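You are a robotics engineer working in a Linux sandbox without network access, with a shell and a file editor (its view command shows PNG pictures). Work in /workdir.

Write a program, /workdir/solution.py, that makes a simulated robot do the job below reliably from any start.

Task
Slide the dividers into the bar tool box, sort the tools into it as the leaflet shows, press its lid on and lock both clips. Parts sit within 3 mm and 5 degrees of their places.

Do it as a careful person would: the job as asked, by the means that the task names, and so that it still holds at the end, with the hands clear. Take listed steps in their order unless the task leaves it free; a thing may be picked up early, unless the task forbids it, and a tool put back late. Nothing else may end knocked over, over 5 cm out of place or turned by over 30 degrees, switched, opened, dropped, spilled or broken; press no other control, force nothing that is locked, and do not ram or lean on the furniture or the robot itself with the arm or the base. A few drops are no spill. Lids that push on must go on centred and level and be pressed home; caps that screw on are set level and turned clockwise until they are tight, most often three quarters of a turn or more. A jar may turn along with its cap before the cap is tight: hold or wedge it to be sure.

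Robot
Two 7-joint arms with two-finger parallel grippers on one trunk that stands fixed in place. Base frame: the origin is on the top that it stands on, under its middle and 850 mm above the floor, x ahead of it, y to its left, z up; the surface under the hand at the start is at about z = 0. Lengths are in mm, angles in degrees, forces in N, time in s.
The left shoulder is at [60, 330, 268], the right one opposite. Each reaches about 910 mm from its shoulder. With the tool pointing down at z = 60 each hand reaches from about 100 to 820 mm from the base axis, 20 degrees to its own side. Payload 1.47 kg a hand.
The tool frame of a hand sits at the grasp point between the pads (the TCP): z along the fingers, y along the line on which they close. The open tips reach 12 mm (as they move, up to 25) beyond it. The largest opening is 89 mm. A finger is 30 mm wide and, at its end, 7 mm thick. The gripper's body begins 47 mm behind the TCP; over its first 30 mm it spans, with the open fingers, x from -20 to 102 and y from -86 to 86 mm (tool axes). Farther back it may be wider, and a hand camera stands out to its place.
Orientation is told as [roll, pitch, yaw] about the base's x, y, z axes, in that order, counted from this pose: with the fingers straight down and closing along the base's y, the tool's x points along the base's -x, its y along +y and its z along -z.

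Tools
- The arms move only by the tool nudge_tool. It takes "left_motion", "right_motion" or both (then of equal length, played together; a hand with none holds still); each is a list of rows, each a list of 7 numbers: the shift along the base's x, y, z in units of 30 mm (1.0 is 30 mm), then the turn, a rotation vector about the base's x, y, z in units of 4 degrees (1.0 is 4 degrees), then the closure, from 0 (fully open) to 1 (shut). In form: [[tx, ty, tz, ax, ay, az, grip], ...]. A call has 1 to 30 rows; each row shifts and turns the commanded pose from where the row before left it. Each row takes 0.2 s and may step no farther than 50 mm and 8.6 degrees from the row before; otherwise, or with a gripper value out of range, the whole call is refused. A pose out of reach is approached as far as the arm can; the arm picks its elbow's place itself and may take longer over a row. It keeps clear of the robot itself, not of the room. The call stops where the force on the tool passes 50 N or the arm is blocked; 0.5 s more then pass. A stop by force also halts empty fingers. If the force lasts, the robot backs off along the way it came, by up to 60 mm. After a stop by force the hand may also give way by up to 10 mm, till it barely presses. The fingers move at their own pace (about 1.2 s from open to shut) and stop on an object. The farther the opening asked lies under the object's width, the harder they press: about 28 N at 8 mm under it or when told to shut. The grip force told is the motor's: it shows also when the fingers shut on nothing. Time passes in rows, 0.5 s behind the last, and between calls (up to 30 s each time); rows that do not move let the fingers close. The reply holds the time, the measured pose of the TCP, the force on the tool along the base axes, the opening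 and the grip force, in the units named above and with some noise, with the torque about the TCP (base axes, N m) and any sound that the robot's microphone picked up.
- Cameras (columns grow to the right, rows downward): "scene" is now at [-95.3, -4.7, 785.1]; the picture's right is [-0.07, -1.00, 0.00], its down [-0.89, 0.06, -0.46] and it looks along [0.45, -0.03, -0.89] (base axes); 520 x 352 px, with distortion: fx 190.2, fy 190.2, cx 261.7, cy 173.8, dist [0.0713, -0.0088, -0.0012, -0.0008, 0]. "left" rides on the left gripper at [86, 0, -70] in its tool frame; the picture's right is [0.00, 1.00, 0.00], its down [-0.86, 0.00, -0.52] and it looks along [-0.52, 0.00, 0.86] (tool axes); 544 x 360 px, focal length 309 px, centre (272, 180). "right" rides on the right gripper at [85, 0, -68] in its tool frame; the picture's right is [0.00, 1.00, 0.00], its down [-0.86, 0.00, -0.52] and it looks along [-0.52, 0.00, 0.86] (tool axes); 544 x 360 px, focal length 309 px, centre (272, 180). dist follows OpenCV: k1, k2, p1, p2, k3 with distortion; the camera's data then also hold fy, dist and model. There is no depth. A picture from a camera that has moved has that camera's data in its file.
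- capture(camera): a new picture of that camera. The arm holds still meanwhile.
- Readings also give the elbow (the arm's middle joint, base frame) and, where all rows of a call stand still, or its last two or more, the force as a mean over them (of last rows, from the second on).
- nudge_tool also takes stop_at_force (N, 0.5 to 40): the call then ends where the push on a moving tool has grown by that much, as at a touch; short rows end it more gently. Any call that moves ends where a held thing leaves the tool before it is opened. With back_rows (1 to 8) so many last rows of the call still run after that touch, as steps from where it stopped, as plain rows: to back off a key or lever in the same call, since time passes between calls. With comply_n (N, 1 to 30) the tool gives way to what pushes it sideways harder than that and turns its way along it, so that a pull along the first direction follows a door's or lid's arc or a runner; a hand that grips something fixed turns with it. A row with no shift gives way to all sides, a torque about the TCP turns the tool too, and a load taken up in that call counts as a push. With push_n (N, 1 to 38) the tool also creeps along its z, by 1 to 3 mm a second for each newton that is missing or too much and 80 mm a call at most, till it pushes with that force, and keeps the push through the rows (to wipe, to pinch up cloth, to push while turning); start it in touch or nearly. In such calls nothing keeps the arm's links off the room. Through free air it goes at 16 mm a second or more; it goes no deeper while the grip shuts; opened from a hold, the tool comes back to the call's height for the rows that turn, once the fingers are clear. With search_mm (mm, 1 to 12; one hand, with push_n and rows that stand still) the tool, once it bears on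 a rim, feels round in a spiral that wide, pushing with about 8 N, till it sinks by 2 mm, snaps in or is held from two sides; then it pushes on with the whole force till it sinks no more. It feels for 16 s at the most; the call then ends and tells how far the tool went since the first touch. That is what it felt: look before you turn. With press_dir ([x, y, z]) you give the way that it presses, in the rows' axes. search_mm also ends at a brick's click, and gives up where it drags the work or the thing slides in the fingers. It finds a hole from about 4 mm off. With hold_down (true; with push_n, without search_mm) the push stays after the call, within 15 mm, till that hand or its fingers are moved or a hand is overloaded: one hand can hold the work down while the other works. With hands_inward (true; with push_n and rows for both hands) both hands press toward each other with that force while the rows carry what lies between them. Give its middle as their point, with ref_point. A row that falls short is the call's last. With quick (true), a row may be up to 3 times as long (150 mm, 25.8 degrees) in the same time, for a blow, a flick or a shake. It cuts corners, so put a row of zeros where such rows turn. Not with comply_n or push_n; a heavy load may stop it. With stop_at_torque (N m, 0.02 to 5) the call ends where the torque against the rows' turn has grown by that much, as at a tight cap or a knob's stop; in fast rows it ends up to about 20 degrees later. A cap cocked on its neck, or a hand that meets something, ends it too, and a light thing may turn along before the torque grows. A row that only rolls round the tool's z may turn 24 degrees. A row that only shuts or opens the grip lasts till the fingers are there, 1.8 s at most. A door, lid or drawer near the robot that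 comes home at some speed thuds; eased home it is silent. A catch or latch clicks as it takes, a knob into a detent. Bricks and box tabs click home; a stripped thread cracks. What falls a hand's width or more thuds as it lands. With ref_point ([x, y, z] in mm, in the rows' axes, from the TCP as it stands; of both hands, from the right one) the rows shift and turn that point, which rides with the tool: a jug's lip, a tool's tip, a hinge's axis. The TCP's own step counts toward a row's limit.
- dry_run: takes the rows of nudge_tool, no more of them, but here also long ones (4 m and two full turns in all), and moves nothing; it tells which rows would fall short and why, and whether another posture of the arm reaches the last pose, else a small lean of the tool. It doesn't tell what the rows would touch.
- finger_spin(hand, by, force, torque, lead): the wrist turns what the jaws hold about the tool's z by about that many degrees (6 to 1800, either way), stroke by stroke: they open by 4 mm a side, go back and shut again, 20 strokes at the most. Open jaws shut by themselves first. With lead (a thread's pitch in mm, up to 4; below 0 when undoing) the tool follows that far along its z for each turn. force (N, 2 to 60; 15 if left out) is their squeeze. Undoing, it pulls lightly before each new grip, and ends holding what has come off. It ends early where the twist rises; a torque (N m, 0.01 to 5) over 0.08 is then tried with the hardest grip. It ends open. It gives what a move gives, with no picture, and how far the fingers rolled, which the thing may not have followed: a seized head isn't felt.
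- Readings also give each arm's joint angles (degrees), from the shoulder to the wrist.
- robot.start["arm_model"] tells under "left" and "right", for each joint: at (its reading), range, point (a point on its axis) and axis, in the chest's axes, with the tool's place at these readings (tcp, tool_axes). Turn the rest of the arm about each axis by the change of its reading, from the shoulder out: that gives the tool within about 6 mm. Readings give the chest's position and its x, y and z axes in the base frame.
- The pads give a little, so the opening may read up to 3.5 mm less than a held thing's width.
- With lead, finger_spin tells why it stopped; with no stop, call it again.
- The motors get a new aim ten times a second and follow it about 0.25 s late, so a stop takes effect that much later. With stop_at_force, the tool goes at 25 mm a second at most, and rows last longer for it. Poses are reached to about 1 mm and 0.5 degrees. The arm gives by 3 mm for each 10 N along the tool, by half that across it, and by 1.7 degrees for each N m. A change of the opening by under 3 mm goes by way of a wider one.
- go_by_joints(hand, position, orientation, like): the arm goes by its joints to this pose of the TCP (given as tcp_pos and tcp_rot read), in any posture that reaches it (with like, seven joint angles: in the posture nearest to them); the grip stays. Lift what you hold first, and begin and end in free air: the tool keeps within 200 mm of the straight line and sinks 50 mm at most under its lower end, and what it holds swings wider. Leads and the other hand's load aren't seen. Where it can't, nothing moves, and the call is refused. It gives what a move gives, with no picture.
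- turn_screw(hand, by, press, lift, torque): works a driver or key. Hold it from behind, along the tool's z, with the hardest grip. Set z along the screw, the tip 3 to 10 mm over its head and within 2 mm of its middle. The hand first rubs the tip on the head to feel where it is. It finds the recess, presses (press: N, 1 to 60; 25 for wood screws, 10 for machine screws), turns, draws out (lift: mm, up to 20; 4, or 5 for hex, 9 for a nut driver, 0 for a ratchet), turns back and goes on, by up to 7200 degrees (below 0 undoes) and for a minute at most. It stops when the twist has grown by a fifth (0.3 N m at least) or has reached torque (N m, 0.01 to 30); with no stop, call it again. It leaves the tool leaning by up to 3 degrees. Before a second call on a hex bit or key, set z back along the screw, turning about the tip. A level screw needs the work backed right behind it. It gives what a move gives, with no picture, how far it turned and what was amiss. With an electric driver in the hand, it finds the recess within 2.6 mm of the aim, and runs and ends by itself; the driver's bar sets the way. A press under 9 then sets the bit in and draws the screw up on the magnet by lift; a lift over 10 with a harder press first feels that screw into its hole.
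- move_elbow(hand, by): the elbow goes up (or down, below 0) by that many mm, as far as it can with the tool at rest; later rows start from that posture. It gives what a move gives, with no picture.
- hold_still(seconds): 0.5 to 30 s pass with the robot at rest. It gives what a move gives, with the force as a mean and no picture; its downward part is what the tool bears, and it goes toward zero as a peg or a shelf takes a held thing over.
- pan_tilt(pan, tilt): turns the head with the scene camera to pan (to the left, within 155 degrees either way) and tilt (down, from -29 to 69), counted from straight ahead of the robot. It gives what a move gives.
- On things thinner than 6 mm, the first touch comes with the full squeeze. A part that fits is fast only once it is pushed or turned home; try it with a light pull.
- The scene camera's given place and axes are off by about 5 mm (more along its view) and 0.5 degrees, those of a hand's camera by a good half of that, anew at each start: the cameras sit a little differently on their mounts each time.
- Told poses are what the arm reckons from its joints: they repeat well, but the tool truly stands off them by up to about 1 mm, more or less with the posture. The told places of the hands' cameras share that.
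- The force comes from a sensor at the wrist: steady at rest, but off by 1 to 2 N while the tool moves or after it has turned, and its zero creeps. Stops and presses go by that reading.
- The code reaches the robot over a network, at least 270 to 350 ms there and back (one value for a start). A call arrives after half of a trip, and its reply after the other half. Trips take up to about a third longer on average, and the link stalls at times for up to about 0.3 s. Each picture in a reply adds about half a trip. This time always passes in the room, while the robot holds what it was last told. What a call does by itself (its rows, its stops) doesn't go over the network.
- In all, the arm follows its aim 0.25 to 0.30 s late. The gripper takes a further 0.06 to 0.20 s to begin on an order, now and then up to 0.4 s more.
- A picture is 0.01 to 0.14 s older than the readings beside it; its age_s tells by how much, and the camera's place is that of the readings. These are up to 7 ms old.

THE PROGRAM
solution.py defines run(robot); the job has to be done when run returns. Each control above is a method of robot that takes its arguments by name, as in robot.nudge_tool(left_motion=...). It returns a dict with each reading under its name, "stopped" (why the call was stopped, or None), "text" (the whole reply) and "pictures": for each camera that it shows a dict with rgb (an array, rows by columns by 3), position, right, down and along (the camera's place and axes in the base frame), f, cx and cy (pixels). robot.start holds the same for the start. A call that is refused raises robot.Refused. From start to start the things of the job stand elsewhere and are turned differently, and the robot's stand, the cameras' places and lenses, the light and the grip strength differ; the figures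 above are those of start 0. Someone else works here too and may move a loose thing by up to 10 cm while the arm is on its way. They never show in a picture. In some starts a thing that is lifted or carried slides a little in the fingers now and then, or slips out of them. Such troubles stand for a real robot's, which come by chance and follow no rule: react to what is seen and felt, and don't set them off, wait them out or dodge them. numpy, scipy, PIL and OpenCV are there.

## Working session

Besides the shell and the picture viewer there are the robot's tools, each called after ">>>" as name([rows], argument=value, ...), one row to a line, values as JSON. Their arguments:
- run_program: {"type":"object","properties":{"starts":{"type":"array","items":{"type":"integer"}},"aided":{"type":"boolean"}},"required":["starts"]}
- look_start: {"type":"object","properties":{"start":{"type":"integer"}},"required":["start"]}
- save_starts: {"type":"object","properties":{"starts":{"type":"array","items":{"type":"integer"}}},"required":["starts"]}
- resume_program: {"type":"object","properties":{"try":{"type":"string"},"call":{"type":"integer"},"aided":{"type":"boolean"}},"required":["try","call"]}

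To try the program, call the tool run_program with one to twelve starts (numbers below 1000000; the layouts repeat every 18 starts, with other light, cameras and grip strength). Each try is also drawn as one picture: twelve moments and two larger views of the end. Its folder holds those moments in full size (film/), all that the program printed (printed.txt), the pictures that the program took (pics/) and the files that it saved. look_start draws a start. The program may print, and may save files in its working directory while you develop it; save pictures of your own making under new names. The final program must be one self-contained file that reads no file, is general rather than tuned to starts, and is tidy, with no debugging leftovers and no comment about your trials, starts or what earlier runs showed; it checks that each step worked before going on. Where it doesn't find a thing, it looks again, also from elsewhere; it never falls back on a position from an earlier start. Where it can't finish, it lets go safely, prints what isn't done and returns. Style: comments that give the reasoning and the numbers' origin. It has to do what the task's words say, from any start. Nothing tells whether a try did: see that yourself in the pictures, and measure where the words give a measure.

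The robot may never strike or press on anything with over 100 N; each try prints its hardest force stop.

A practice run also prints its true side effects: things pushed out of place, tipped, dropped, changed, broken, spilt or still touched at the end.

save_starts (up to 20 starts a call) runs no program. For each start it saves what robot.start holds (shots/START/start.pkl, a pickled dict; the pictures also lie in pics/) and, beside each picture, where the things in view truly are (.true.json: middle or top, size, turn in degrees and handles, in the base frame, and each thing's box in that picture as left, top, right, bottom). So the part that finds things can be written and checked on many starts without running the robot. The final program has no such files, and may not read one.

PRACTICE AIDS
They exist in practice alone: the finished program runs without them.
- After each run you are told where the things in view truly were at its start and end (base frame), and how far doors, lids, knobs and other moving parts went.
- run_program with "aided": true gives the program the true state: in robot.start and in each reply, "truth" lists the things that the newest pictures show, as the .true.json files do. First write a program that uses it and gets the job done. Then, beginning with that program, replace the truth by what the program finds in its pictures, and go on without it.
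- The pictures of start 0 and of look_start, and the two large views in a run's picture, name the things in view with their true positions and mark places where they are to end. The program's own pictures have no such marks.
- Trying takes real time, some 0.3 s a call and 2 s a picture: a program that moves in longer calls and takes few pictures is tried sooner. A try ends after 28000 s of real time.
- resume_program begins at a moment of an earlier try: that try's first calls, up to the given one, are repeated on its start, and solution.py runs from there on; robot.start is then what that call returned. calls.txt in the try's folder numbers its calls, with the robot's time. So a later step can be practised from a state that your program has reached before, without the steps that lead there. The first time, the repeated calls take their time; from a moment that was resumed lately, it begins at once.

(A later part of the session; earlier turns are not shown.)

```bash
cd /workdir/dev; cat p4_job.py
```

```text
# ---------------------------------------------------------------------------------------------
# The job
# ---------------------------------------------------------------------------------------------

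TABLE_MIDDLE, TABLE_REACH = pose([300, 0, 0]), (360, 660)       # all that the hands can get at
LEAFLET = [Piece(apply(pose(pitch=27), slab((0,), 210, 148.5)), LIGHT)]     # A3, leaning back
LEAFLET_EDGES = [Piece(slab(67, 210, (z,)), LIGHT, 1, lambda p, z=z: p[:, 0] * z > 5000)
                 for z in (-132, 132)]
PITCHERS = [Piece(corners * scale + at, cue)
            for scale, at in ((1, 0), ([0.95, 0.95, 0.9], [159, -130, 0]))
            for corners, cue in ((ring(92, 298), LIGHT),
                                 (np.vstack([ring(96, 270, 295), ring(72, 0)]), ANY))]
TRAY = [Piece(slab(140, 155, (10,), 8), YELLOW)]
RACK = [(0, 0, 0), (75, -40, 0), (-75, -40, 0), (-95, -80, 0)]      # the dividers' pegs on a tray

# The task allows 3 mm and 5 degrees; the rest is left for the error of the measurement.
NEAR_ENOUGH, STRAIGHT_ENOUGH = 2.0, 3.5

Route = collections.namedtuple('Route', 'cost arm grasp spin joints where into_box')


def views_of(frame, views, count=3):
    """The views that show a pose nearest to their middle."""
    point = frame[None, :3, 3]
    views = sorted(views, key=lambda view: abs(view.project(point)[0] - view.centre)
                   + 300 * (not view.shows(view.project(point))[0]))
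    return views[:count]


def detect(pieces, start, views, radius, turns=(0,), count=4, settle=None):
    """(agreement, pose) for the likeliest poses of a thing, the best first."""
    found = []
    for frame in search(pieces, start, views, radius, turns, count):
        frame = settle(frame) if settle else frame
        near = views_of(frame, views)
        frame = fit(pieces, frame, near, (0, 1, 5) if len(turns) > 1 else (0, 1),
                    reaches=(5, 3, 2, 1.5))
        found.append((agreement(pieces, frame, near), frame))
    return sorted(found, key=lambda option: -option[0])


class Job:
    def __init__(self, robot):
        self.robot = robot
        self.room = Room()
        self.arms = left, right = Arm(robot, 'left', self.room), Arm(robot, 'right', self.room)
        left.other, right.other = right, left
        self.box = Box('box')
        self.things = packing_list()
        self.trays = []
        self.open_clips = {'right clip': 0, 'left clip': 180}
        # The arms' ideas of one spot differ by 2 to 3 mm, so each goes by its own camera.
        self.box_seen_by = None

    # Finding things

    def note(self, thing, frame):
        thing.pose = frame
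        self.room.groups[thing.name] = thing.blocks()

    def ground(self, point):
        """The height of what a thing stands on there."""
        for frame, half, height in [(self.box.pose, (120, 90), FLOOR)] + [
                (tray, (140, 155), TRAY_FLOOR) for tray in self.trays]:
            if frame is not None and all(abs(apply(inverse(frame), point)[:2]) < half):
                return height
        return 0.0

    def grounded(self, thing, frame):
        if thing is self.box:
            return at_height(frame, 0)
        return raised(frame, self.ground(frame[:3, 3]) - thing.heights(frame)[0])

    def spot(self, thing, views, start, radius, turn=180, count=3, sure=None):
        """Find a thing within so many mm and degrees of a pose, where no other one is known."""
        step = min(15, 300 / length(thing.half[:2]))
        turns = (0,) if thing.round else np.arange(-turn, turn, step)
        for score, frame in detect(thing.pieces, start, views, radius, turns, count,
                                   lambda frame: self.grounded(thing, frame)):
            middle = at_height(frame, np.mean(thing.heights(frame)))[:3, 3]
            taken = any(other.covers(middle) for other in self.things if other is not thing)
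            if score >= (sure or thing.sure) and not taken:
                self.note(thing, frame)
                return True
        return False

    def note_leaflet(self, frame):
        slope = [(0.51 * z + 33, 0, z + 5, 100, 210) for z in range(0, 265, 12)]
        beside = [(200, -600, 200, 200, 380)]           # a basket and bottles stand to its right
        self.room.groups['leaflet'] = blocks_in(at_height(frame, 0), slope + beside)

    def find_tall_things(self):
        """The leaflet and two pitchers stand in the arms' way; the head's camera finds them."""
        views = []
        for pan in (0, 25):
            self.robot.pan_tilt(pan=pan, tilt=56)
            views.append(View(self.robot.capture(camera='scene')['pictures']['scene']))
        found = []
        for rough, pieces in ((LEAFLET_EDGES, LEAFLET), (PITCHERS, PITCHERS)):
            start = pose([650, 0, 133 * (pieces is LEAFLET)])
            frames = [fit(pieces, frame, views, reaches=(12, 8, 8)) for frame in
                      search(rough, start, views, (250, 700), range(-30, 31, 3), 5, step=5)]
            found.append(max(frames, key=lambda frame: agreement(pieces, frame, views)))
        leaflet, pitchers = found
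        self.note_leaflet(leaflet)
        # Bodies and handles, 15 mm larger than they are because this camera is coarse.
        self.room.groups['pitchers'] = [
            block(*apply(pitchers, top), radius=radius) for top, radius in (
                ((-8, -8, 309), 112), ((-109, 30, 280), 40),
                ((140, -138, 285), 108), ((15, -160, 260), 35))]
        self.room.groups['unseen'] = [block(300, y, 260, 500, 200) for y in (900, -900)]
        return leaflet

    def survey(self, aside=0):
        """Pictures of the whole table, from 430 above it."""
        views = []
        for arm in self.arms[::-1]:
            for x, y in ((340, 540), (430, 330), (450, 90), (270, 180), (120, 110)):
                target = [x + aside, arm.side * (y - aside), 0]
                spins = arm.outward(target) + 90 + aside + np.array([0, 30, -30])
                try:
                    views.append(arm.look(target, 430, spins))
                except NoWay:
                    continue
        return views

    def calibrate(self, arm):
        """Views of the box from several sides agree only if the camera's mount is right."""
        views, frame = [], self.box.pose
        for x, distance, spin in ((-90, 340, 0), (0, 270, 0), (0, 270, 180), (90, 340, 180)):
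            for turn in (0, 30, -30):
                try:
                    views.append(arm.look(apply(frame, [x, 0, 50]), distance,
                                          [heading(frame[:, 0]) + spin + turn]))
                    break
                except NoWay:
                    continue
        frame = fit(Box.clips, frame, views, mount=arm.mount, reaches=(8, 4))
        frame = fit(Box.pieces, frame, views, mount=arm.mount)
        self.note(self.box, max((frame, frame @ HALF_TURN),
                                key=lambda frame: agreement(Box.marks, frame, views)))
        return views

    def take_stock(self):
        for arm in self.arms:
            arm.park()
        leaflet = self.find_tall_things()
        views, lid = [], self.things[-1]
        for aside in (0, 50, -50):
            views += self.survey(aside)
            self.trays = [frame for _, frame in detect(TRAY, TABLE_MIDDLE, views, TABLE_REACH,
                                                       np.arange(0, 180, 1.5))[:2]]
            # The lid comes first because it could be taken for the box.
            self.spot(lid, views, raised(TABLE_MIDDLE, 24), TABLE_REACH, 90)
            if self.spot(self.box, views, TABLE_MIDDLE, TABLE_REACH, 90, 6, sure=0.3):
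                break
        else:
            raise Trouble('the box is nowhere to be seen')
        for tray in self.trays:
            self.room.ground += blocks_in(tray, [(0, 0, TRAY_FLOOR, 140, 155)])
        for arm in self.arms:
            views += self.calibrate(arm)
        self.note_leaflet(fit(LEAFLET, leaflet, views, reaches=(25, 15, 8, 5)))
        dividers = self.things[:4]
        rack = [Piece(slab(*divider.half) + at, BLUE) for divider, at in zip(dividers, RACK)]
        score, frame = detect(rack, raised(TABLE_MIDDLE, TRAY_FLOOR + 27.5), views, TABLE_REACH,
                              np.arange(0, 360, 2), 12)[0]
        if score > 0.5:
            self.room.groups['pegs'] = blocks_in(frame, [(0, -40, -20, 135, 46)])
            for divider, at in zip(dividers, RACK):
                self.note(divider, frame @ pose(at))
        for thing in sorted(self.things[4:], key=lambda thing: isinstance(thing, Cup)):
            self.spot(thing, views, raised(TABLE_MIDDLE, thing.half[2] + 3), TABLE_REACH, 90, 8,
                      sure=0.85 * thing.sure)

    def hunt(self, thing):
        """Search the whole table again, and then from other standpoints."""
        for aside in (0, 50, -50):
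            if self.spot(thing, self.survey(aside), raised(TABLE_MIDDLE, thing.half[2] + 3),
                         TABLE_REACH, 90, 10, sure=0.85 * thing.sure):
                return
        raise Trouble(f'the {thing.name} is nowhere to be seen')

    def locate(self, thing, arm):
        """A close view of a thing, which is sought farther and farther if it has been moved."""
        for attempt in range(5):
            before, view = thing.pose, thing.close_view(arm)
            if self.spot(thing, [view], before, 18, 12, 2):
                if length(difference(before, thing.pose)[0]) < 12:
                    return view
            elif attempt or not self.spot(thing, [arm.look(before[:3, 3], 400)], before, 130, 90):
                self.hunt(thing)
        raise Trouble(f'the {thing.name} cannot be made out')

    def see_box(self, arm):
        view = self.locate(self.box, arm)
        self.box_seen_by = arm
        return view

    def still_there(self, thing, arm):
        """A quick check with a picture from wherever the hand is."""
        views = [arm.view()]
        frame = fit(thing.pieces, thing.pose, views, (0, 1), reaches=(3, 1.5))
        return agreement(thing.pieces, frame, views) > 0.6 * thing.sure

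    def inspect(self, thing, arm):
        """Measure where a thing has come to lie in the box."""
        views = [self.see_box(arm)]
        start = self.box.pose @ thing.place
        turns = (0,) if thing.round and start[2, 2] > 0.9 else np.arange(-12, 13, 3)
        score, frame = detect(thing.pieces, start, views, 12, turns, 2)[0]
        if score > 0.7 * thing.sure:
            self.note(thing, frame)
        else:
            self.forget(thing)

    def forget(self, thing):
        thing.pose = None
        self.room.groups.pop(thing.name, None)

    # Choosing how to take a thing

    def contents(self):
        return ['box'] + [thing.name for thing in self.things if thing.packed]

    @staticmethod
    def hover(tool, thing, in_hand):
        return raised(tool, thing.carry_height - thing.heights(tool @ in_hand)[0])

    @staticmethod
    def easiest(arm, paths, width, ignore):
        """(cost, index, first posture) of the best of some straight ways down."""
        best = (np.inf, None, None)
        if not paths:
            return best
        paths = np.array([np.linspace(*path, 4) for path in paths])
        gaps = arm.hand_gap(paths, width, ignore).min(1)
        for index in np.argsort(-gaps):
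            tightness = max(45 - gaps[index], 0) / 12 + max(5 - gaps[index], 0) / 3
            if gaps[index] < 0 or tightness >= best[0]:
                break
            cost, joints = arm.plan(paths[index][[0, -1]])
            if cost + tightness < best[0]:
                best = (cost + tightness, index, joints)
        return best

    def best_route(self, thing, grasps, releases, ignore, failed):
        """The arm and the grasp that suit both the pick and one of the releases best."""
        best = Route(np.inf, *[None] * 6)
        spins = thing.spins()
        for grasp, arm in itertools.product(grasps, self.arms):
            def descents(frames):
                tools = [frame @ grasp.frame for frame in frames]
                return [(self.hover(tool, thing, inverse(grasp.frame)), tool) for tool in tools]

            cost = grasp.cost + 5 * sum(np.allclose(route.grasp.frame, grasp.frame)
                                        for route in failed if route.arm is arm)
            if cost >= best.cost:
                continue
            pick, spin, joints = self.easiest(arm, descents(thing.pose @ s for s in spins),
                                              grasp.opening, [thing.name, 'pegs'])
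            if cost + pick >= best.cost:
                continue
            frames = releases(grasp)
            put, index, _ = self.easiest(arm, descents(self.box.pose @ f for f in frames),
                                         grasp.width, ignore + [thing.name])
            if cost + pick + put < best.cost:
                best = Route(cost + pick + put, arm, grasp, spins[spin], joints, frames[index],
                             'box' in ignore)
        return best

    def free_spots(self, thing):
        """A few level spots on the table with much room round them."""
        points = np.mgrid[180:481:20, -560:561:20, 5:6].reshape(3, -1).T
        radius = length(thing.half[:2])
        gaps = self.room.gaps(np.c_[points, np.full(len(points), radius)], [thing.name],
                              self.arms[0].columns())
        spots = []
        for index in np.argsort(-np.minimum(gaps, 90) + abs(points[:, 1]) / 15):
            levels = {self.ground(point) for point in points[index] + ring(radius + 12, 0)[::3]}
            if (gaps[index] > 20 and len(levels) == 1
                    and all(length(points[index] - spot) > 150 for spot in spots)):
                spots.append(points[index])
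            if len(spots) == 3:
                break
        return spots

    def choose(self, thing, failed):
        """A route into the box or, failing that, to a spot where the thing can be gripped anew."""
        route = self.best_route(thing, thing.grasps(), thing.releases, self.contents(), failed)
        for rest in thing.rests():
            if route.cost < 15 or isinstance(thing, Divider):
                break
            frames = [inverse(self.box.pose) @ self.grounded(thing, pose(spot, yaw=yaw) @ rest)
                      for spot in self.free_spots(thing) for yaw in range(0, 360, 45)]
            detour = self.best_route(thing, thing.rough_grasps(), lambda _: frames, [], failed)
            route = min(route, detour, key=lambda option: option.cost)
        if route.arm is None:
            raise NoWay(f'no hand can get at the {thing.name}')
        return route

    # Packing

    def pick(self, thing, route):
        """Grip and lift a thing; returns its pose in the tool's frame."""
        arm, grasp = route.arm, route.grasp
        in_hand, tool = inverse(grasp.frame), thing.pose @ route.spin @ grasp.frame
        arm.grip(grasp.opening)
        arm.travel(self.hover(tool, thing, in_hand), route.joints)
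        arm.steer(raised(tool, 42))
        if not (self.still_there(thing, arm) and arm.feel(tool, 4) < 3
                and self.still_there(thing, arm)):
            raise Trouble('it was not where it had been seen')
        arm.grip(thing.squeeze_to)
        if abs(arm.width - grasp.width) > 2.5:
            missed = Trouble(f'the fingers closed to {arm.width} mm instead of {grasp.width}')
            arm.grip(grasp.opening)
            raise missed
        # The pads centre and align the thing; along them it stays where it was.
        in_hand[::2, 3][:2] = (inverse(arm.pose) @ thing.pose)[::2, 3][:2]
        arm.load = place_balls(in_hand, thing.balls())
        self.forget(thing)
        arm.move(raised(arm.aim, 14), step=7)
        arm.move(self.hover(arm.aim, thing, in_hand))
        return in_hand

    def deliver(self, thing, route, in_hand):
        """Carry a thing to the box and bring it down; where it catches, try a little beside."""
        arm = route.arm
        for aside in (0, 0, 2, -2, 3.5, -3.5):
            hold, where = Hold(arm, in_hand, self.box.pose), route.where @ pose([0, aside, 0])
            above = self.hover(hold.tool(where), thing, in_hand)
            arm.travel(above, arm.plan([above, hold.tool(where)])[1])
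            if thing.put(hold, where):
                return
            arm.move(self.hover(arm.aim, thing, in_hand), step=15)
        raise Trouble('it does not go down into its place')

    def transfer(self, thing, failed):
        """Move a thing into the box."""
        seen_by = None
        route = self.choose(thing, failed)
        for _ in range(3):
            if route.arm is seen_by:
                break
            if route.arm is not self.box_seen_by:
                self.see_box(route.arm)
            self.locate(thing, route.arm)
            seen_by, route = route.arm, self.choose(thing, failed)
        arm, origin = route.arm, thing.pose @ route.spin
        try:
            arm.other.park()
            in_hand = self.pick(thing, route)
            try:
                if not route.into_box:
                    return self.put_down(thing, route, in_hand, self.box.pose @ route.where)
                self.deliver(thing, route, in_hand)
            except Trouble:
                if arm.load is not None:
                    self.put_down(thing, route, in_hand, origin)
                raise
            arm.let_go(arm.width + thing.slack)
        except NoWay:
            failed.append(route)
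            raise
        finally:
            self.withdraw(arm)
        self.inspect(thing, arm)

    def put_down(self, thing, route, in_hand, where):
        arm, hold = route.arm, Hold(route.arm, in_hand, np.eye(4))
        above = self.hover(hold.tool(where), thing, in_hand)
        self.withdraw(arm)
        arm.travel(above, arm.plan([above, hold.tool(where)])[1])
        hold.set_down(where)
        arm.let_go(route.grasp.opening)
        self.note(thing, where)

    @staticmethod
    def withdraw(arm):
        if arm.aim[2, 3] < 165:
            arm.move(raised(arm.aim, 10), at_height(arm.aim, 175))

    def reach_in(self, tools, width, height):
        """Bring the hand that last saw the box above the best of some poses in the box."""
        arm, tools = self.box_seen_by, [self.box.pose @ tool for tool in tools]
        paths = [(at_height(tool, 160), tool) for tool in tools]
        inside = ['box'] + [thing.name for thing in self.things]
        cost, index, joints = self.easiest(arm, paths, width, inside)
        if not np.isfinite(cost):
            self.see_box(arm.other)
            raise NoWay(f'the {arm.name} hand does not reach into the box')
        arm.grip(width)
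        arm.travel(paths[index][0], joints)
        arm.steer(raised(tools[index], height))
        return arm, tools[index]

    def pack(self, thing):
        failed, reason = [], 'it does not stay in its place'
        for attempt in range(9):
            try:
                if thing.pose is None:
                    self.hunt(thing)
                shift, angle = thing.misplacement(self.box.pose)
                patience = 1 if attempt < 4 else 1.4
                if length(shift) < NEAR_ENOUGH * patience and angle < STRAIGHT_ENOUGH * patience:
                    thing.packed = True
                    return
                if isinstance(thing, Straws) and length(shift) < 25:
                    thing.packed = True
                    return
                if angle < 25 and thing.nudge(self, shift):
                    self.withdraw(self.box_seen_by)
                    self.inspect(thing, self.box_seen_by)
                else:
                    self.transfer(thing, failed)
            except Trouble as trouble:
                reason = trouble
                print(f'{thing.name}: {trouble}')
        raise Trouble(f'{thing.name}: {reason}')

    # The clips

    def clip_ways(self, end):
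        """Ways for one hand to sweep a clip shut, the easiest first."""
        ways = []
        for arm, pitch, roll, flip in itertools.product(
                self.arms, (0, 20, 30, 40), (0, 25, -25), (0, 180)):
            if not (pitch or roll):
                continue
            sweep, width = (FROM_BELOW, 0 if roll else 60) if pitch else (FROM_BESIDE, WIDEST)
            side = -1 if roll > 0 else 1
            corner = pose(roll=roll) @ tool_pose([0, 0, 0], 0, pitch) @ pose(
                [-15, -side * width / 2, -tip_reach(width)], yaw=flip)
            path = np.array([end @ pose([x, side * y, z]) @ corner for x, y, z in sweep])
            gap = arm.hand_gap(path, width, self.contents()).min()
            cost = arm.plan(path[[0, 1, -1]])[0] if gap > 4 else np.inf
            if np.isfinite(cost):
                ways.append((cost + abs(roll) / 15 + max(30 - gap, 0) / 10, arm, width, path))
        return sorted(ways, key=lambda way: way[0])

    def clip_teams(self, end):
        """Each way to sweep a clip, with a pose in which the other hand can steady the box."""
        for _, arm, width, path in self.clip_ways(end):
            sweeping, options = arm.plan(path[-1:])[1], []
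            for (x, y), yaw, pitch in itertools.product(((-85, 0), (-60, 50), (-60, -50)),
                                                        range(0, 360, 90), (0, 25, -25)):
                press = end @ pinch([x, y, 90 + abs(pitch) / 4], 0, yaw, pitch)
                if arm.other.hand_gap(press, 0, self.contents()) > 10:
                    cost, joints = arm.other.plan([raised(press, 60), press], sweeping)
                    options.append((cost + abs(pitch) / 25 + abs(y) / 100, press, joints))
            for cost, press, joints in sorted(options, key=lambda option: option[0])[:3]:
                if np.isfinite(cost):
                    cost, first = arm.plan(path[[0, 1, -1]], joints)
                    if np.isfinite(cost):
                        yield arm, width, path, first, press, joints
                        break

    def sweep_clip(self, arm, width, path, first, press, joints):
        """The box slides at 1 N and a clip takes 5, so the other hand bears down on the lid."""
        helper = arm.other
        arm.park()
        helper.grip(0)
        helper.travel(raised(press, 60), joints)
        helper.steer(raised(press, 12))
        helper.move(raised(helper.aim, -24), step=3, stop_at_force=4)
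        helper.move(raised(helper.aim, -7), step=2)     # the arm gives, and presses with 15 N
        try:
            arm.grip(width)
            arm.travel(path[0], first)
            arm.steer(path[1])
            arm.steer(path[2], step=5)
            arm.heard = ''
            arm.move(*path[3:], step=4, stop_at_force=18)
            arm.move(raised(path[-2], 3), path[0], step=10)
            arm.park()
        finally:
            helper.move(raised(helper.aim, 8), step=2)
            helper.move(raised(helper.aim, 60))
        return 'click' in arm.heard

    def lock(self, name):
        end = self.box.pose @ pose(yaw=self.open_clips[name])
        for team in itertools.islice(self.clip_teams(end), 6):
            try:
                if self.sweep_clip(*team):
                    del self.open_clips[name]
                    return
            except NoWay as trouble:
                print(f'{name}: {trouble}')
        raise Trouble(f'the {name} does not lock')

    def do(self):
        self.take_stock()
        for thing in self.things:
            self.pack(thing)
        for name in list(self.open_clips):
            self.lock(name)


FROM_BELOW = [(160, 30, 135), (160, 30, 38), (147.5, 30, 38), (147.5, 30, 48), (152, 30, 64),
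              (151, 30, 72), (147, 30, 80), (141, 30, 84), (128, 30, 85)]
FROM_BESIDE = [(144, 52, 135), (144, 52, 45), (141, 36, 27), (141, 36, 62), (141, 33, 84),
               (128, 30, 85)]


def run(robot):
    job = Job(robot)
    try:
        job.do()
    except Trouble as trouble:
        undone = [thing.name for thing in job.things if not thing.packed] + list(job.open_clips)
        print(f'Stopped: {trouble}.  Not done: {", ".join(undone)}.')
    for arm in job.arms:
        job.withdraw(arm)
        arm.park()
```

```bash
cd /workdir/dev; cat dbg.py; cat mk.sh; cat lib.py vlib.py
```

```text
# ---- development wrapper
import sys, time, pickle, traceback
class Spy:
    def __init__(s, robot):
        s._r = robot; s.start = robot.start; s.Refused = robot.Refused; s.truth = {}; s.n = 0; s.watch = None; s.tag = ''; s.last = robot.start; s.shots = open('shots.pks', 'wb')
        s.log = open('log.txt', 'w'); s.note(robot.start)
    def note(s, o):
        s.now = o.get('truth') or getattr(s, 'now', [])
    def __getattr__(s, name):
        f = getattr(s._r, name)
        def call(**k):
            try: o = f(**k)
            except s.Refused as e:
                print('   REFUSED', name, e, k if name == 'go_by_joints' else '', file=s.log, flush=True); raise
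            s.n += 1; s.note(o)
            if 'time_s' in o: s.last = o
            if name == 'capture':
                c = k['camera']; p = dict(o['pictures'][c]); im = p.pop('rgb'); p.update(png=cv2.imencode('.png', im)[1], tag=s.tag, hand=c, truth=o.get('truth'), call=s.n)
                if c != 'scene': p.update(pose=tool_pose(s.last[c + '_tcp_pos'], *s.last[c + '_tcp_rot'][::-1]), w=s.last[c + '_width'], mount=s.job.arms[c == 'right'].mount.copy(), box=s.job.box.pose, load=s.job.arms[c == 'right'].load)
                pickle.dump(p, s.shots); s.shots.flush()
            h = k.get('hand') or ('left' if 'left_motion' in k else 'right' if 'right_motion' in k else getattr(s, 'h', 'left')); s.h = h
            extra = [l for l in o['text'].split('\n') if not l.startswith(('time_s', 'left_', 'right_', 'chest', 'head', 'taken', 'left joints allow', 'right joints allow'))]
            opt = {a: b for a, b in k.items() if a not in ('hand', 'left_motion', 'right_motion', 'position', 'orientation', 'like')}
            t = f'   #{s.n} {name[:5]} {h[0]} {opt or ""}'
            if h + '_motion' in k: t += ' d=' + str((np.sum(k[h + '_motion'], 0)[:3] * 30).round(1).tolist())
            if 'time_s' in o: t += f" t={o['time_s']} {o[h+'_tcp_pos']} {o[h+'_tcp_rot']} F{o[h+'_ft_force']} T{o[h+'_wrist_torque']} w={o[h+'_width']}/{o[h+'_finger_force']}"
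            if name == 'go_by_joints': t += ' q' + str(np.round(o[h + '_joint angles']).astype(int).tolist())
            if s.watch and s.watch[1].load is not None:
                th, arm, hold = s.watch; P = arm.pose
                if 'time_s' in o: r = o[arm.name + '_tcp_rot']; P = tool_pose(o[arm.name + '_tcp_pos'], *r[::-1])
                C = [(apply(inverse(P), x['centre']) - hold[:3, 3], x) for x in s.now if x['name'] == TRUE[th.name[:4]]]
                if C: d, x = min(C, key=lambda c: length(c[0])); t += f" INHAND{d.round().astype(int).tolist()} tilt {x['tilt']}/{angle_between((P @ hold)[:3, 2], UP):.0f}"
            extra = [l.replace('the force on the tool changed by as much as was asked', 'FORCE').split('; the commanded')[0] for l in extra]
            print(t.replace(', ', ','), *extra, file=s.log, flush=True)
            return o
        return call
TRUE = {'long': 'long divider', 'left': 'cross divider', 'righ': 'cross divider', 'shor': 'short divider', 'char': 'spare charger', 'stic': 'sticker roll', 'cup ': 'small measuring cup', 'whis': 'cased whisk', 'whit': 'straw bundle', 'blac': 'straw bundle', 'lid': 'tool box lid', 'box': 'bar tool box'}
RESUME = None; HOOK = None
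def _near(th, p):
    C = [x for x in SPY.now if x['name'] == TRUE[th.name[:4]]]
    return min(C, key=lambda x: length(p - x['centre'])) if C else None
def _true_off(job, th):
    b = _near(job.box, np.zeros(3))
    if not b: return None
    B = pose([*b['centre'][:2], 0], yaw=heading(job.box.pose[:, 0])); x = _near(th, (B @ th.place)[:3, 3])
    return x and ((apply(inverse(B), x['centre']) - th.place[:3, 3]).round().astype(int).tolist(), x.get('tilt'), round(wrap(x['yaw'] - b['yaw'], 90)) if th.name[:3] not in ('cup', 'sti') else 0)
def _wrap(cls, name, before=None, after=None):
    f = getattr(cls, name)
    def g(*a, **k):
        old = SPY.tag; SPY.tag = name + ' ' + ' '.join(x.name for x in a if isinstance(x, Thing))
        if before: before(*a)
        try: r = f(*a, **k)
        finally: SPY.tag = old
        if after: after(r, *a)
        return r
    setattr(cls, name, g)
_agreement = agreement; SCORES = []
def agreement(*a): SCORES.append(_agreement(*a)); return SCORES[-1]
def _scores(): o = np.sort(SCORES)[::-1][:4]; SCORES.clear(); return ' '.join('%.2f' % x for x in o)
def _spot(r, job, th, *a):
    x = r and _near(th, th.pose[:3, 3])
    print('SPOT', th.name, r, _scores(), *((th.pose[:3, 3].round(), 'err', th.pose[:3, 3] - x['centre'], round(wrap(heading(th.pose[:, 0]) - x['yaw'], 180), 1)) if x else ()))
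def _insp(r, job, th, *a): print('INSPECT', th.name, _scores(), *((th.misplacement(job.box.pose)[0], round(th.misplacement(job.box.pose)[1], 1)) if th.pose is not None else ('LOST',)), 'true', _true_off(job, th))
def _save(job, th):
    print('STEP', getattr(th, 'name', th), 'call', SPY.n, 'cpu', round(time.process_time()))
    keep = [(o, o.robot) for o in (job, *job.arms)]
    for o, _ in keep: o.robot = None
    st = dict(things=[t.__dict__ for t in job.things + [job.box]], room=job.room.__dict__, arms=[(a.camera, a.mount, a.closure, a.aim) for a in job.arms], trays=job.trays)
    st['things'] = [{k: v for k, v in d.items() if k in ('pose', 'packed')} for d in st['things']]
    for o, r in keep: o.robot = r
    pickle.dump(st, open(f'state{SPY.n}.pkl', 'wb'))
def _init(r, job, *a): SPY.job = job
def _picked(r, job, th, route): SPY.watch = (th, route.arm, r)
_wrap(Job, '__init__', None, _init); _wrap(Job, 'spot', lambda *a: SCORES.clear(), _spot); _wrap(Job, 'inspect', None, _insp); _wrap(Job, 'pack', _save); _wrap(Job, 'lock', _save)
_wrap(Job, 'still_there', lambda *a: SCORES.clear(), lambda r, job, th, arm: print('STILL', th.name, r, _scores()))
_wrap(Job, 'choose', None, lambda r, job, th, *a: print('CHOOSE', th.name, r.arm.name, round(r.cost, 1), 'grasp', round(r.grasp.cost, 1), r.grasp.width, '' if r.into_box else 'RELAY'))
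_wrap(Job, 'pick', None, _picked); _wrap(Job, 'locate'); _wrap(Job, 'survey'); _wrap(Job, 'calibrate'); _wrap(Job, 'hunt', lambda job, th: print('HUNT', th.name))
_wrap(Job, 'sweep_clip', lambda job, arm, w, *a: print('CLIP', arm.name, w))
_wrap(Arm, 'feel', None, lambda r, *a: r and print('   left', round(r, 1)))
_Ti = Trouble.__init__
def _trouble(s, *a): _Ti(s, *a); print('RAISE', type(s).__name__, *a)
Trouble.__init__ = _trouble
_run = run
def run(robot):
    np.set_printoptions(precision=1, suppress=True, linewidth=200)
    spy = Spy(robot); out = sys.stdout; sys.stdout = spy.log; t0 = time.time()
    globals()['SPY'] = spy
    if RESUME:
        st = pickle.load(open(RESUME, 'rb')); s0 = pickle.load(open('/workdir/shots/0/start.pkl', 'rb'))
        spy.start = dict(s0, **{k: v for k, v in robot.hold_still(seconds=.5).items() if k != 'pictures'}); spy.last = spy.start
        def stock(job):
            for t, d in zip(job.things + [job.box], st['things']): t.__dict__.update(d)
            job.room.__dict__.update(st['room']); job.trays = st['trays']
            for a, d in zip(job.arms, st['arms']): a.camera, a.mount, a.closure, a.aim = d
        Job.take_stock = stock; pk = Job.pack; Job.pack = lambda job, th: th.packed or pk(job, th)
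    if HOOK: HOOK()
    try:
        _run(spy)
        if 'truth' in robot.start:
            job = spy.job; spy.tag = 'final'; job.box.close_view(job.arms[1]); job.arms[1].park()
            O = {t.name: _true_off(job, t) for t in job.things}; bad = {n: o for n, o in O.items() if not o or length(o[0]) > 2.9 or abs(o[2]) > 4 or abs(wrap(o[1], 90)) > 4 and 'straw' not in n}
            print('FINAL', O); print('VERDICT', bad, [x.get('now') for x in spy.now if 'clip' in x['name']])
    except Exception:
        traceback.print_exc(file=spy.log); print('CRASH', traceback.format_exc()[-300:], file=out)
    finally:
        print('real', round(time.time() - t0), 'cpu', round(time.process_time())); spy.log.flush(); sys.stdout = out
#!/bin/bash
# mk.sh [extra files...]
cd /workdir/dev; cat p0_head.py p2_eye.py p1_arm.py p3_things.py p4_job.py "$@" > ../solution.py; python3 -c "exec(open('../solution.py').read())"
import pickle, cv2, numpy as np, glob, json, sys, time
import os
if os.path.exists("/tmp/m.png"): os.remove("/tmp/m.png")
np.set_printoptions(precision=2, suppress=True, linewidth=200)
def load(run, start):
    p = f'/workdir/runs/{run:03d}_start{start}/shots.pks'
    if os.path.exists(p):
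        f = open(p, 'rb'); S = []
        while f.peek(1): S.append(pickle.load(f))
        return S
    S = pickle.load(open(f'/workdir/runs/{run:03d}_start{start}/shots.pkl', 'rb'))
    return S
def rgb(s): return s['rgb'] if 'rgb' in s else cv2.imdecode(s['png'], 1)
def mont(ims, cols, out='/tmp/m.png', scale=1, labels=None):
    ims = [cv2.resize(np.ascontiguousarray(i if i.ndim == 3 else np.dstack([i] * 3)).astype(np.uint8), None, fx=scale, fy=scale, interpolation=cv2.INTER_AREA if scale < 1 else cv2.INTER_CUBIC) for i in ims]
    h = max(i.shape[0] for i in ims); w = max(i.shape[1] for i in ims); rows = -(-len(ims) // cols)
    M = np.zeros((rows * h, cols * w, 3), np.uint8)
    for k, i in enumerate(ims):
        if labels: cv2.putText(i, str(labels[k]), (3, 13), 0, .45, (255, 40, 40), 1, cv2.LINE_AA)
        M[k // cols * h:k // cols * h + i.shape[0], k % cols * w:k % cols * w + i.shape[1]] = i
    cv2.imwrite(out, M[..., ::-1])
from lib import *
for f in ('p0_head','p1_arm','p2_eye'): exec(compile(open(f'/workdir/dev/{f}.py').read(), f, 'exec'))
def mkview(s, mount=None):
    p = dict(s, rgb=rgb(s))
    if s['hand'] == 'scene': return View(p)
    return View(p, np.eye(4) if mount is None else mount, place_balls(s['pose'], hand_balls(s['w'])[:-6]))
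def draw(v, pieces, F, im=None, k=1, col=(255,0,0)):
    if im is None: im = cv2.resize(np.clip(v.rgb,0,255).astype(np.uint8), None, fx=k, fy=k, interpolation=cv2.INTER_CUBIC)
    for p in pieces:
        for z in v.outline(p, F)[1]: cv2.circle(im, (int(((z.real+.5)*k-.5)*16), int(((z.imag+.5)*k-.5)*16)), 10, col, -1, cv2.LINE_AA, 4)
    return im
def crop(im, v, F, k, r):
    c = v.project(F[:3,3]); return cv2.getRectSubPix(im, (2*r, 2*r), (float(c.real*k), float(c.imag*k)))
def tpose(t): return pose(t['centre'], yaw=t.get('yaw', 0))
def rect(v, F, xs, ys, z, s):
    X, Y = np.meshgrid(np.arange(*xs, s), np.arange(ys[1], ys[0], -s))
    return sample(v.rgb, v.project(apply(F, np.dstack([X, Y, X*0+z])))).clip(0,255).astype(np.uint8)
RUNS = {st: 18 if st < 20 else 19 if st < 28 else 20 for st in range(18, 36)}
def truths(st):
    T = []
    for t in pickle.load(open(f'/workdir/runs/{RUNS[st]:03d}_start{st}/truth.pkl', 'rb')):
        if not any(u['name'] == t['name'] and length(np.subtract(u['centre'], t['centre'])) < 9 for u in T): T.append(t)
    return T
def tget(T, name): return [tpose(t) for t in T if t['name'] == name]
```

```bash
cd /workdir; for s in 0 9; do echo == $s; grep -E '^STEP|^SPOT|^CHOOSE|^INSPECT|^STILL|^RAISE|^HUNT|^CLIP|^VERDICT|^   left|^real' runs/023_start$s/log.txt | cut -c1-150 | awk '/^STEP/{f=1} f' | head -70; done
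```

```text
== 0
STEP long divider call 48 cpu 14
CHOOSE long divider left 3.4 grasp 0.0 3 
SPOT box True 0.89 0.30 [334. -67.   0.] err [  1.1  -1.1 -43. ] 0.1
SPOT long divider True 0.96 0.82 [347. 371.  34.] err [ 1.6 -0.4 -0.5] 0.2
CHOOSE long divider left 3.0 grasp 0.0 3 
STILL long divider True 0.95
STILL long divider True 0.80
   left 4.0
SPOT box True 0.85 0.28 [335. -63.   0.] err [  0.7   0.7 -43. ] 0.3
INSPECT long divider 0.92 0.85 [-6.1  0.  -0. ] 0.0 true ([1, -1, 0], 0, 0)
CHOOSE long divider left 2.9 grasp 0.0 3 
SPOT long divider True 0.87 0.73 [376. -64.  31.] err [ 1.3  1.1 -0.5] 0.3
CHOOSE long divider left 2.9 grasp 0.0 3 
STILL long divider True 0.94
STILL long divider True 0.97
   left 3.9
SPOT box True 0.83 0.33 [335. -62.   0.] err [  1.1   1.3 -43. ] 0.3
INSPECT long divider 0.90 0.86 [-9.2  0.2 -0. ] 0.2 true ([-1, 1, 0], 0, 0)
CHOOSE long divider left 2.9 grasp 0.0 3 
SPOT long divider True 0.87 0.78 [377. -62.  31.] err [ 0.6  0.2 -0.5] 0.3
CHOOSE long divider left 2.9 grasp 0.0 3 
STILL long divider True 0.92
STILL long divider True 0.92
   left 4.2
SPOT box True 0.83 0.23 [336. -59.   0.] err [  1.3   1.6 -43. ] 0.5
INSPECT long divider 0.93 0.87 [-4.5  0.1 -0. ] 0.0 true ([0, 0, 0], 0, 0)
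CHOOSE long divider left 2.9 grasp 0.0 3 
SPOT long divider True 0.90 0.77 [378. -60.  31.] err [ 0.9  0.7 -0.5] 0.4
CHOOSE long divider left 2.9 grasp 0.0 3 
STILL long divider True 0.93
STILL long divider True 0.97
   left 4.2
SPOT box True 0.85 0.31 [337. -58.   0.] err [  0.7   1.3 -43. ] -0.2
INSPECT long divider 0.92 0.86 [-4.5  0.2 -0. ] 0.2 true ([1, -1, 0], 0, 0)
CHOOSE long divider left 2.9 grasp 0.0 3 
SPOT long divider True 0.91 0.75 [378. -59.  31.] err [ 1.4  0.  -0.5] -0.3
CHOOSE long divider left 2.9 grasp 0.0 3 
STILL long divider True 0.98
STILL long divider True 0.89
   left 4.2
SPOT box True 0.85 0.16 [337. -55.   0.] err [  1.    1.6 -43. ] 0.0
INSPECT long divider 0.92 0.85 [-3.9  0.4 -0. ] 0.1 true ([0, 1, 0], 0, 0)
SPOT box True 0.88 0.23 [337. -58.   0.] err [  0.8  -1.3 -43. ] 0.0
INSPECT long divider 0.88 [ 1.   0.5 -0. ] 0.1 true ([1, 0, 0], 0, 0)
STEP left cross divider call 171 cpu 17
CHOOSE left cross divider left 1.3 grasp 0.0 13 
SPOT left cross divider True 0.91 0.79 [422. 331.  34.] err [ 2.2 -0.1 -0.5] 0.3
CHOOSE left cross divider left 1.4 grasp 0.0 13 
STILL left cross divider True 0.81
STILL left cross divider True 0.84
   left 4.2
SPOT box True 0.88 0.50 [334. -60.   0.] err [  1.2  -1.5 -43. ] -0.2
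INSPECT left cross divider 0.74 0.68 [ 1.   4.5 -0. ] 0.6 true ([1, 1, 0], 0, -1)
CHOOSE left cross divider right 2.1 grasp 0.0 13 
SPOT box True 0.52 0.25 [332. -59.   0.] err [ -0.9  -0.9 -43. ] -0.4
SPOT left cross divider True 0.93 0.75 [310. -16.  31.] err [ 2.5  2.7 -0.5] -0.1
CHOOSE left cross divider right 2.3 grasp 0.0 13 
STILL left cross divider True 0.65
STILL left cross divider True 0.41
   left 4.1
SPOT box True 0.51 0.28 [327. -54.   0.] err [ -1.4   4.4 -43. ] -0.2
INSPECT left cross divider 0.69 0.60 [ 4.2  0.1 -0. ] 0.8 true ([1, 1, 0], 0, -1)
CHOOSE left cross divider right 1.8 grasp 0.0 13 
SPOT left cross divider True 0.93 0.70 [304. -18.  31.] err [ 2.4  2.4 -0.5] 0.1
CHOOSE left cross divider right 1.9 grasp 0.0 13 
STILL left cross divider True 0.64
STILL left cross divider True 0.47
   left 40.1
   left 40.0
   left 37.8
== 9
STEP long divider call 44 cpu 14
CHOOSE long divider left 2.9 grasp 0.0 3 
SPOT box True 0.86 0.23 [380. -60.   0.] err [  1.4  -0.2 -43. ] -0.1
SPOT long divider True 0.96 0.21 [365. 355.  34.] err [ 1.4 -0.3 -0.5] -0.2
CHOOSE long divider left 2.9 grasp 0.0 3 
STILL long divider True 0.91
STILL long divider True 0.82
   left 9.2
SPOT box True 0.88 0.06 [378. -62.   0.] err [  1.4  -0.1 -43. ] 0.0
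INSPECT long divider 0.70 [ 8.9  0.4 -0. ] 0.2 true ([0, 0, 0], 0, 0)
CHOOSE long divider right 3.1 grasp 0.0 3 
SPOT box True 0.89 0.05 [375. -62.   0.] err [ -1.5  -0.1 -43. ] -0.1
SPOT long divider True 0.93 0.80 [362. -23.  31.] err [-1.7  0.1 -0.5] 0.1
SPOT long divider True 0.93 [362. -23.  31.] err [-1.6  0.1 -0.5] 0.1
CHOOSE long divider right 2.9 grasp 0.0 3 
STILL long divider True 0.83
STILL long divider True 0.80
   left 3.9
SPOT box True 0.90 0.24 [374. -62.   0.] err [ -0.8   0.1 -43. ] -0.0
INSPECT long divider 0.88 [-5.3  0.2 -0. ] 0.2 true ([1, 0, 0], 0, 0)
CHOOSE long divider right 2.9 grasp 0.0 3 
SPOT long divider True 0.95 0.74 [362. -22.  31.] err [-1.   0.2 -0.5] -0.2
CHOOSE long divider right 2.9 grasp 0.0 3 
STILL long divider True 0.93
STILL long divider True 0.71
   left 4.0
SPOT box True 0.89 0.07 [373. -61.   0.] err [ -1.1  -0.2 -43. ] -0.1
INSPECT long divider 0.87 [-5.3  0.1 -0. ] 0.1 true ([1, 0, 0], 0, 0)
CHOOSE long divider right 2.9 grasp 0.0 3 
SPOT long divider True 0.96 0.74 [360. -21.  31.] err [-1.5 -0.3 -0.5] -0.1
CHOOSE long divider right 2.9 grasp 0.0 3 
STILL long divider True 0.86
STILL long divider True 0.71
   left 3.9
SPOT box True 0.90 0.24 [371. -61.   0.] err [ -0.7   0.2 -43. ] 0.0
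INSPECT long divider 0.87 0.79 [-5.4  0.4 -0. ] 0.3 true ([1, 0, 0], 0, 0)
CHOOSE long divider right 2.9 grasp 0.0 3 
SPOT long divider True 0.95 0.74 [358. -21.  31.] err [-1.9 -0.4 -0.5] -0.1
CHOOSE long divider right 2.9 grasp 0.0 3 
STILL long divider True 0.86
STILL long divider True 0.67
RAISE Lost it slipped out of the right hand
HUNT long divider
SPOT long divider True 0.72 0.67 0.62 0.59 [364. -20.  32.] err [ 4.9  2.  -0.5] -0.1
CHOOSE long divider right 2.9 grasp 0.0 3 
SPOT long divider True 0.93 0.75 [357. -22.  32.] err [-1.6 -0.3 -0.5] -0.2
CHOOSE long divider right 2.9 grasp 0.0 3 
STILL long divider True 0.81
STILL long divider True 0.71
   left 3.9
SPOT box True 0.90 0.24 [370. -61.   0.] err [ -0.8  -0.1 -43. ] -0.3
INSPECT long divider 0.85 0.80 [-5.6  0.4 -0. ] 0.0 true ([1, 0, 0], 0, 0)
CHOOSE long divider right 2.9 grasp 0.0 3 
SPOT long divider True 0.94 0.15 [357. -21.  31.] err [-1.6  0.  -0.5] -0.1
CHOOSE long divider right 2.9 grasp 0.0 3 
STILL long divider True 0.84
STILL long divider True 0.69
   left 6.2
SPOT box True 0.90 0.23 [368. -61.   0.] err [ -1.6  -0.  -43. ] -0.3
INSPECT long divider 0.86 0.74 [-5.5  0.  -0. ] 0.2 true ([0, 1, 0], 0, 0)
CHOOSE long divider right 2.9 grasp 0.0 3 
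SPOT long divider True 0.85 0.73 [351. -23.  32.] err [-6.5 -2.3 -0.5] -0.4
CHOOSE long divider right 2.9 grasp 0.0 3 
STILL long divider True 0.87
STILL long divider True 0.77
   left 5.2
   left 39.3
RAISE Lost it slipped out of the right hand
HUNT long divider
SPOT long divider True 0.72 0.69 0.63 0.61 [364. 314.  34.] err [  1.3 332.1 -37.5] -20.1
```

```bash
cd /workdir; for s in 7 10; do echo == $s; grep -E '^STEP|^INSPECT|^RAISE|^HUNT|^CLIP|^VERDICT|^   left|^real' runs/023_start$s/log.txt | cut -c1-120 | awk '/^STEP/{f=1} f' | sed 's/divider//; s/INSPECT/I/' | tr '\n' '|' | sed 's/|STEP/\nSTEP/g'; echo; done
```

```text
== 7
STEP long  call 45 cpu 14|   left 7.6|I long  0.67 [ 1.1 -0.1 -0. ] 0.1 true ([0, 1, 0], 0, 0)
STEP left cross  call 72 cpu 14|   left 4.1|I left cross  0.75 [-0.4  4.7 -0. ] 0.3 true ([-1, 0, 0], 0, 0)|   left 52.8|   left 37.9|   left 28.8|   left 28.5|   left 28.5|   left 28.4|RAISE Trouble it does not go down into its place|   left 27.2|   left 2.2|RAISE Trouble it was not where it had been seen
STEP right cross  call 174 cpu 15|   left 4.1|I right cross  0.43 [ 3.1 -0.3 -0. ] 2.6 true ([3, 0, 0], 0, -2)|I right cross  0.45 [ 3.1  4.4 -0. ] 2.5 true ([3, 0, 0], 0, -2)|   left 3.9|I right cross  0.45 [-0.1  4.8 -0. ] 0.8 true ([-1, 0, 0], 0, 1)|   left 4.1|I right cross  0.43 [ 0.  -0.3 -0. ] 0.7 true ([0, 0, 0], 0, 1)
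STEP short  call 258 cpu 18|   left 4.0|I short  0.68 [ 8.  0. -0.] 0.0 true ([-1, 1, 0], 0, 0)|RAISE Trouble it was not where it had been seen|RAISE Trouble it was not where it had been seen|RAISE Trouble it was not where it had been seen|RAISE Trouble it was not where it had been seen
STEP charger call 367 cpu 21|   left 3.1|I charger 0.89 [ 0.4 -0.  -0. ] 0.5 true ([1, 1, 0], 0, 0)
STEP sticker roll call 389 cpu 22|   left 2.9|I sticker roll 0.98 0.37 [-8.4  0.2 -0. ] 0.0 true ([-8, 1, 0], 0, 0)|I sticker roll 0.97 [-0.4  0.5 -0. ] 0.0 true ([0, 1, 0], 0, 0)
STEP cup 1 call 423 cpu 23|   left 3.2|I cup 1 0.99 [ 1.4 -1.7 -0. ] 0.0 true ([1, -2, 0], 0, 0)|   left 2.8|I cup 1 1.00 [ 1.8  0.4 -0. ] 0.0 true ([1, 1, 0], 0, 0)
STEP cup 2 call 466 cpu 25|   left 2.6|HUNT box|I cup 2 0.20 0.15 LOST true ([1, 50, 0], 0, 0)|HUNT cup 2|RAISE Trouble the cup 2 is nowhere to be seen|HUNT cup 2|RAISE Trouble the cup 2 is nowhere to be seen|HUNT cup 2|RAISE Trouble the cup 2 is nowhere to be seen|HUNT cup 2|RAISE Trouble the cup 2 is nowhere to be seen|HUNT cup 2|RAISE Trouble the cup 2 is nowhere to be seen|HUNT cup 2|RAISE Trouble the cup 2 is nowhere to be seen|HUNT cup 2|RAISE Trouble the cup 2 is nowhere to be seen|HUNT cup 2|RAISE Trouble the cup 2 is nowhere to be seen|RAISE Trouble cup 2: the cup 2 is nowhere to be seen|VERDICT {'long ': ([2, -83, 0], 0, 0), 'left cross divider': ([1, 50, 0], 0, 1), 'right cross divider': ([-5, 46,|real 2347 cpu 55|
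== 10
STEP long  call 45 cpu 14|   left 4.2|I long  0.60 [ 0.5  0.4 -0. ] 0.3 true ([0, 0, 0], 0, 0)
STEP left cross  call 71 cpu 15|   left 4.1|I left cross  0.70 0.58 [ 0.  -0.4 -0. ] 0.3 true ([0, -1, 0], 0, -1)
STEP right cross  call 93 cpu 15|   left 4.1|I right cross  0.48 0.40 [-0.3  4.7 -0. ] 0.4 true ([-1, 0, 0], 0, 0)|   left 4.1|I right cross  0.47 0.35 [-0.5  4.9 -0. ] 0.4 true ([0, 0, 0], 0, 1)|   left 4.0|I right cross  0.46 0.38 [-0.2  5.  -0. ] 0.9 true ([-1, -1, 0], 0, 1)|   left 4.1|I right cross  0.45 [-0.4  4.9 -0. ] 0.6 true ([-1, 1, 0], 0, 1)|   left 4.3|I right cross  0.46 [ 0.3 -0.7 -0. ] 0.6 true ([-1, -1, 0], 0, 1)
STEP short  call 198 cpu 18|   left 4.0|I short  0.81 [ 2.   0.2 -0. ] 0.6 true ([2, 0, 0], 0, 0)|I short  0.73 [ 4.6  0.3 -0. ] 0.4 true ([2, 0, 0], 0, 0)|RAISE Trouble it was not where it had been seen|RAISE Trouble it was not where it had been seen|RAISE Trouble it was not where it had been seen|I short  0.72 [ 1.6  0.2 -0. ] 0.8 true ([2, 0, 0], 0, 0)
STEP charger call 272 cpu 20|   left 3.2|   left 3.1|I charger 0.90 [-2.   0.2 -0. ] 0.4 true ([-2, 0, 0], 0, 0)|RAISE NoWay no hand can get at the charger|RAISE NoWay no hand can get at the charger
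STEP sticker roll call 312 cpu 22|   left 3.0|I sticker roll 0.96 0.40 [-8.4 -0.2 -0. ] 0.0 true ([-8, 0, 0], 0, 0)|I sticker roll 0.95 [-0.3  0.8 -0. ] 0.0 true ([0, 1, 0], 0, 0)
STEP cup 1 call 342 cpu 23|   left 3.1|I cup 1 1.00 [-0.5  0.2 -0. ] 0.0 true ([-1, 1, 0], 0, 0)
STEP cup 2 call 365 cpu 24|   left 2.9|HUNT box|RAISE Trouble the box is nowhere to be seen|HUNT cup 2|RAISE Trouble the cup 2 is nowhere to be seen|HUNT cup 2|RAISE Trouble the cup 2 is nowhere to be seen|HUNT cup 2|RAISE Trouble the cup 2 is nowhere to be seen|HUNT cup 2|RAISE Trouble the cup 2 is nowhere to be seen|HUNT cup 2|RAISE Trouble the cup 2 is nowhere to be seen|HUNT cup 2|RAISE Trouble the cup 2 is nowhere to be seen|HUNT cup 2|RAISE Trouble the cup 2 is nowhere to be seen|HUNT cup 2|RAISE Trouble the cup 2 is nowhere to be seen|RAISE Trouble cup 2: the cup 2 is nowhere to be seen|VERDICT {'cup 3': ([1, 0, -14], 0, 0), 'whisk': ([-93, -312, 28], 0, 15), 'white straws': ([-45, 94, 2], 0, 15), 'black |real 2171 cpu 58|
```

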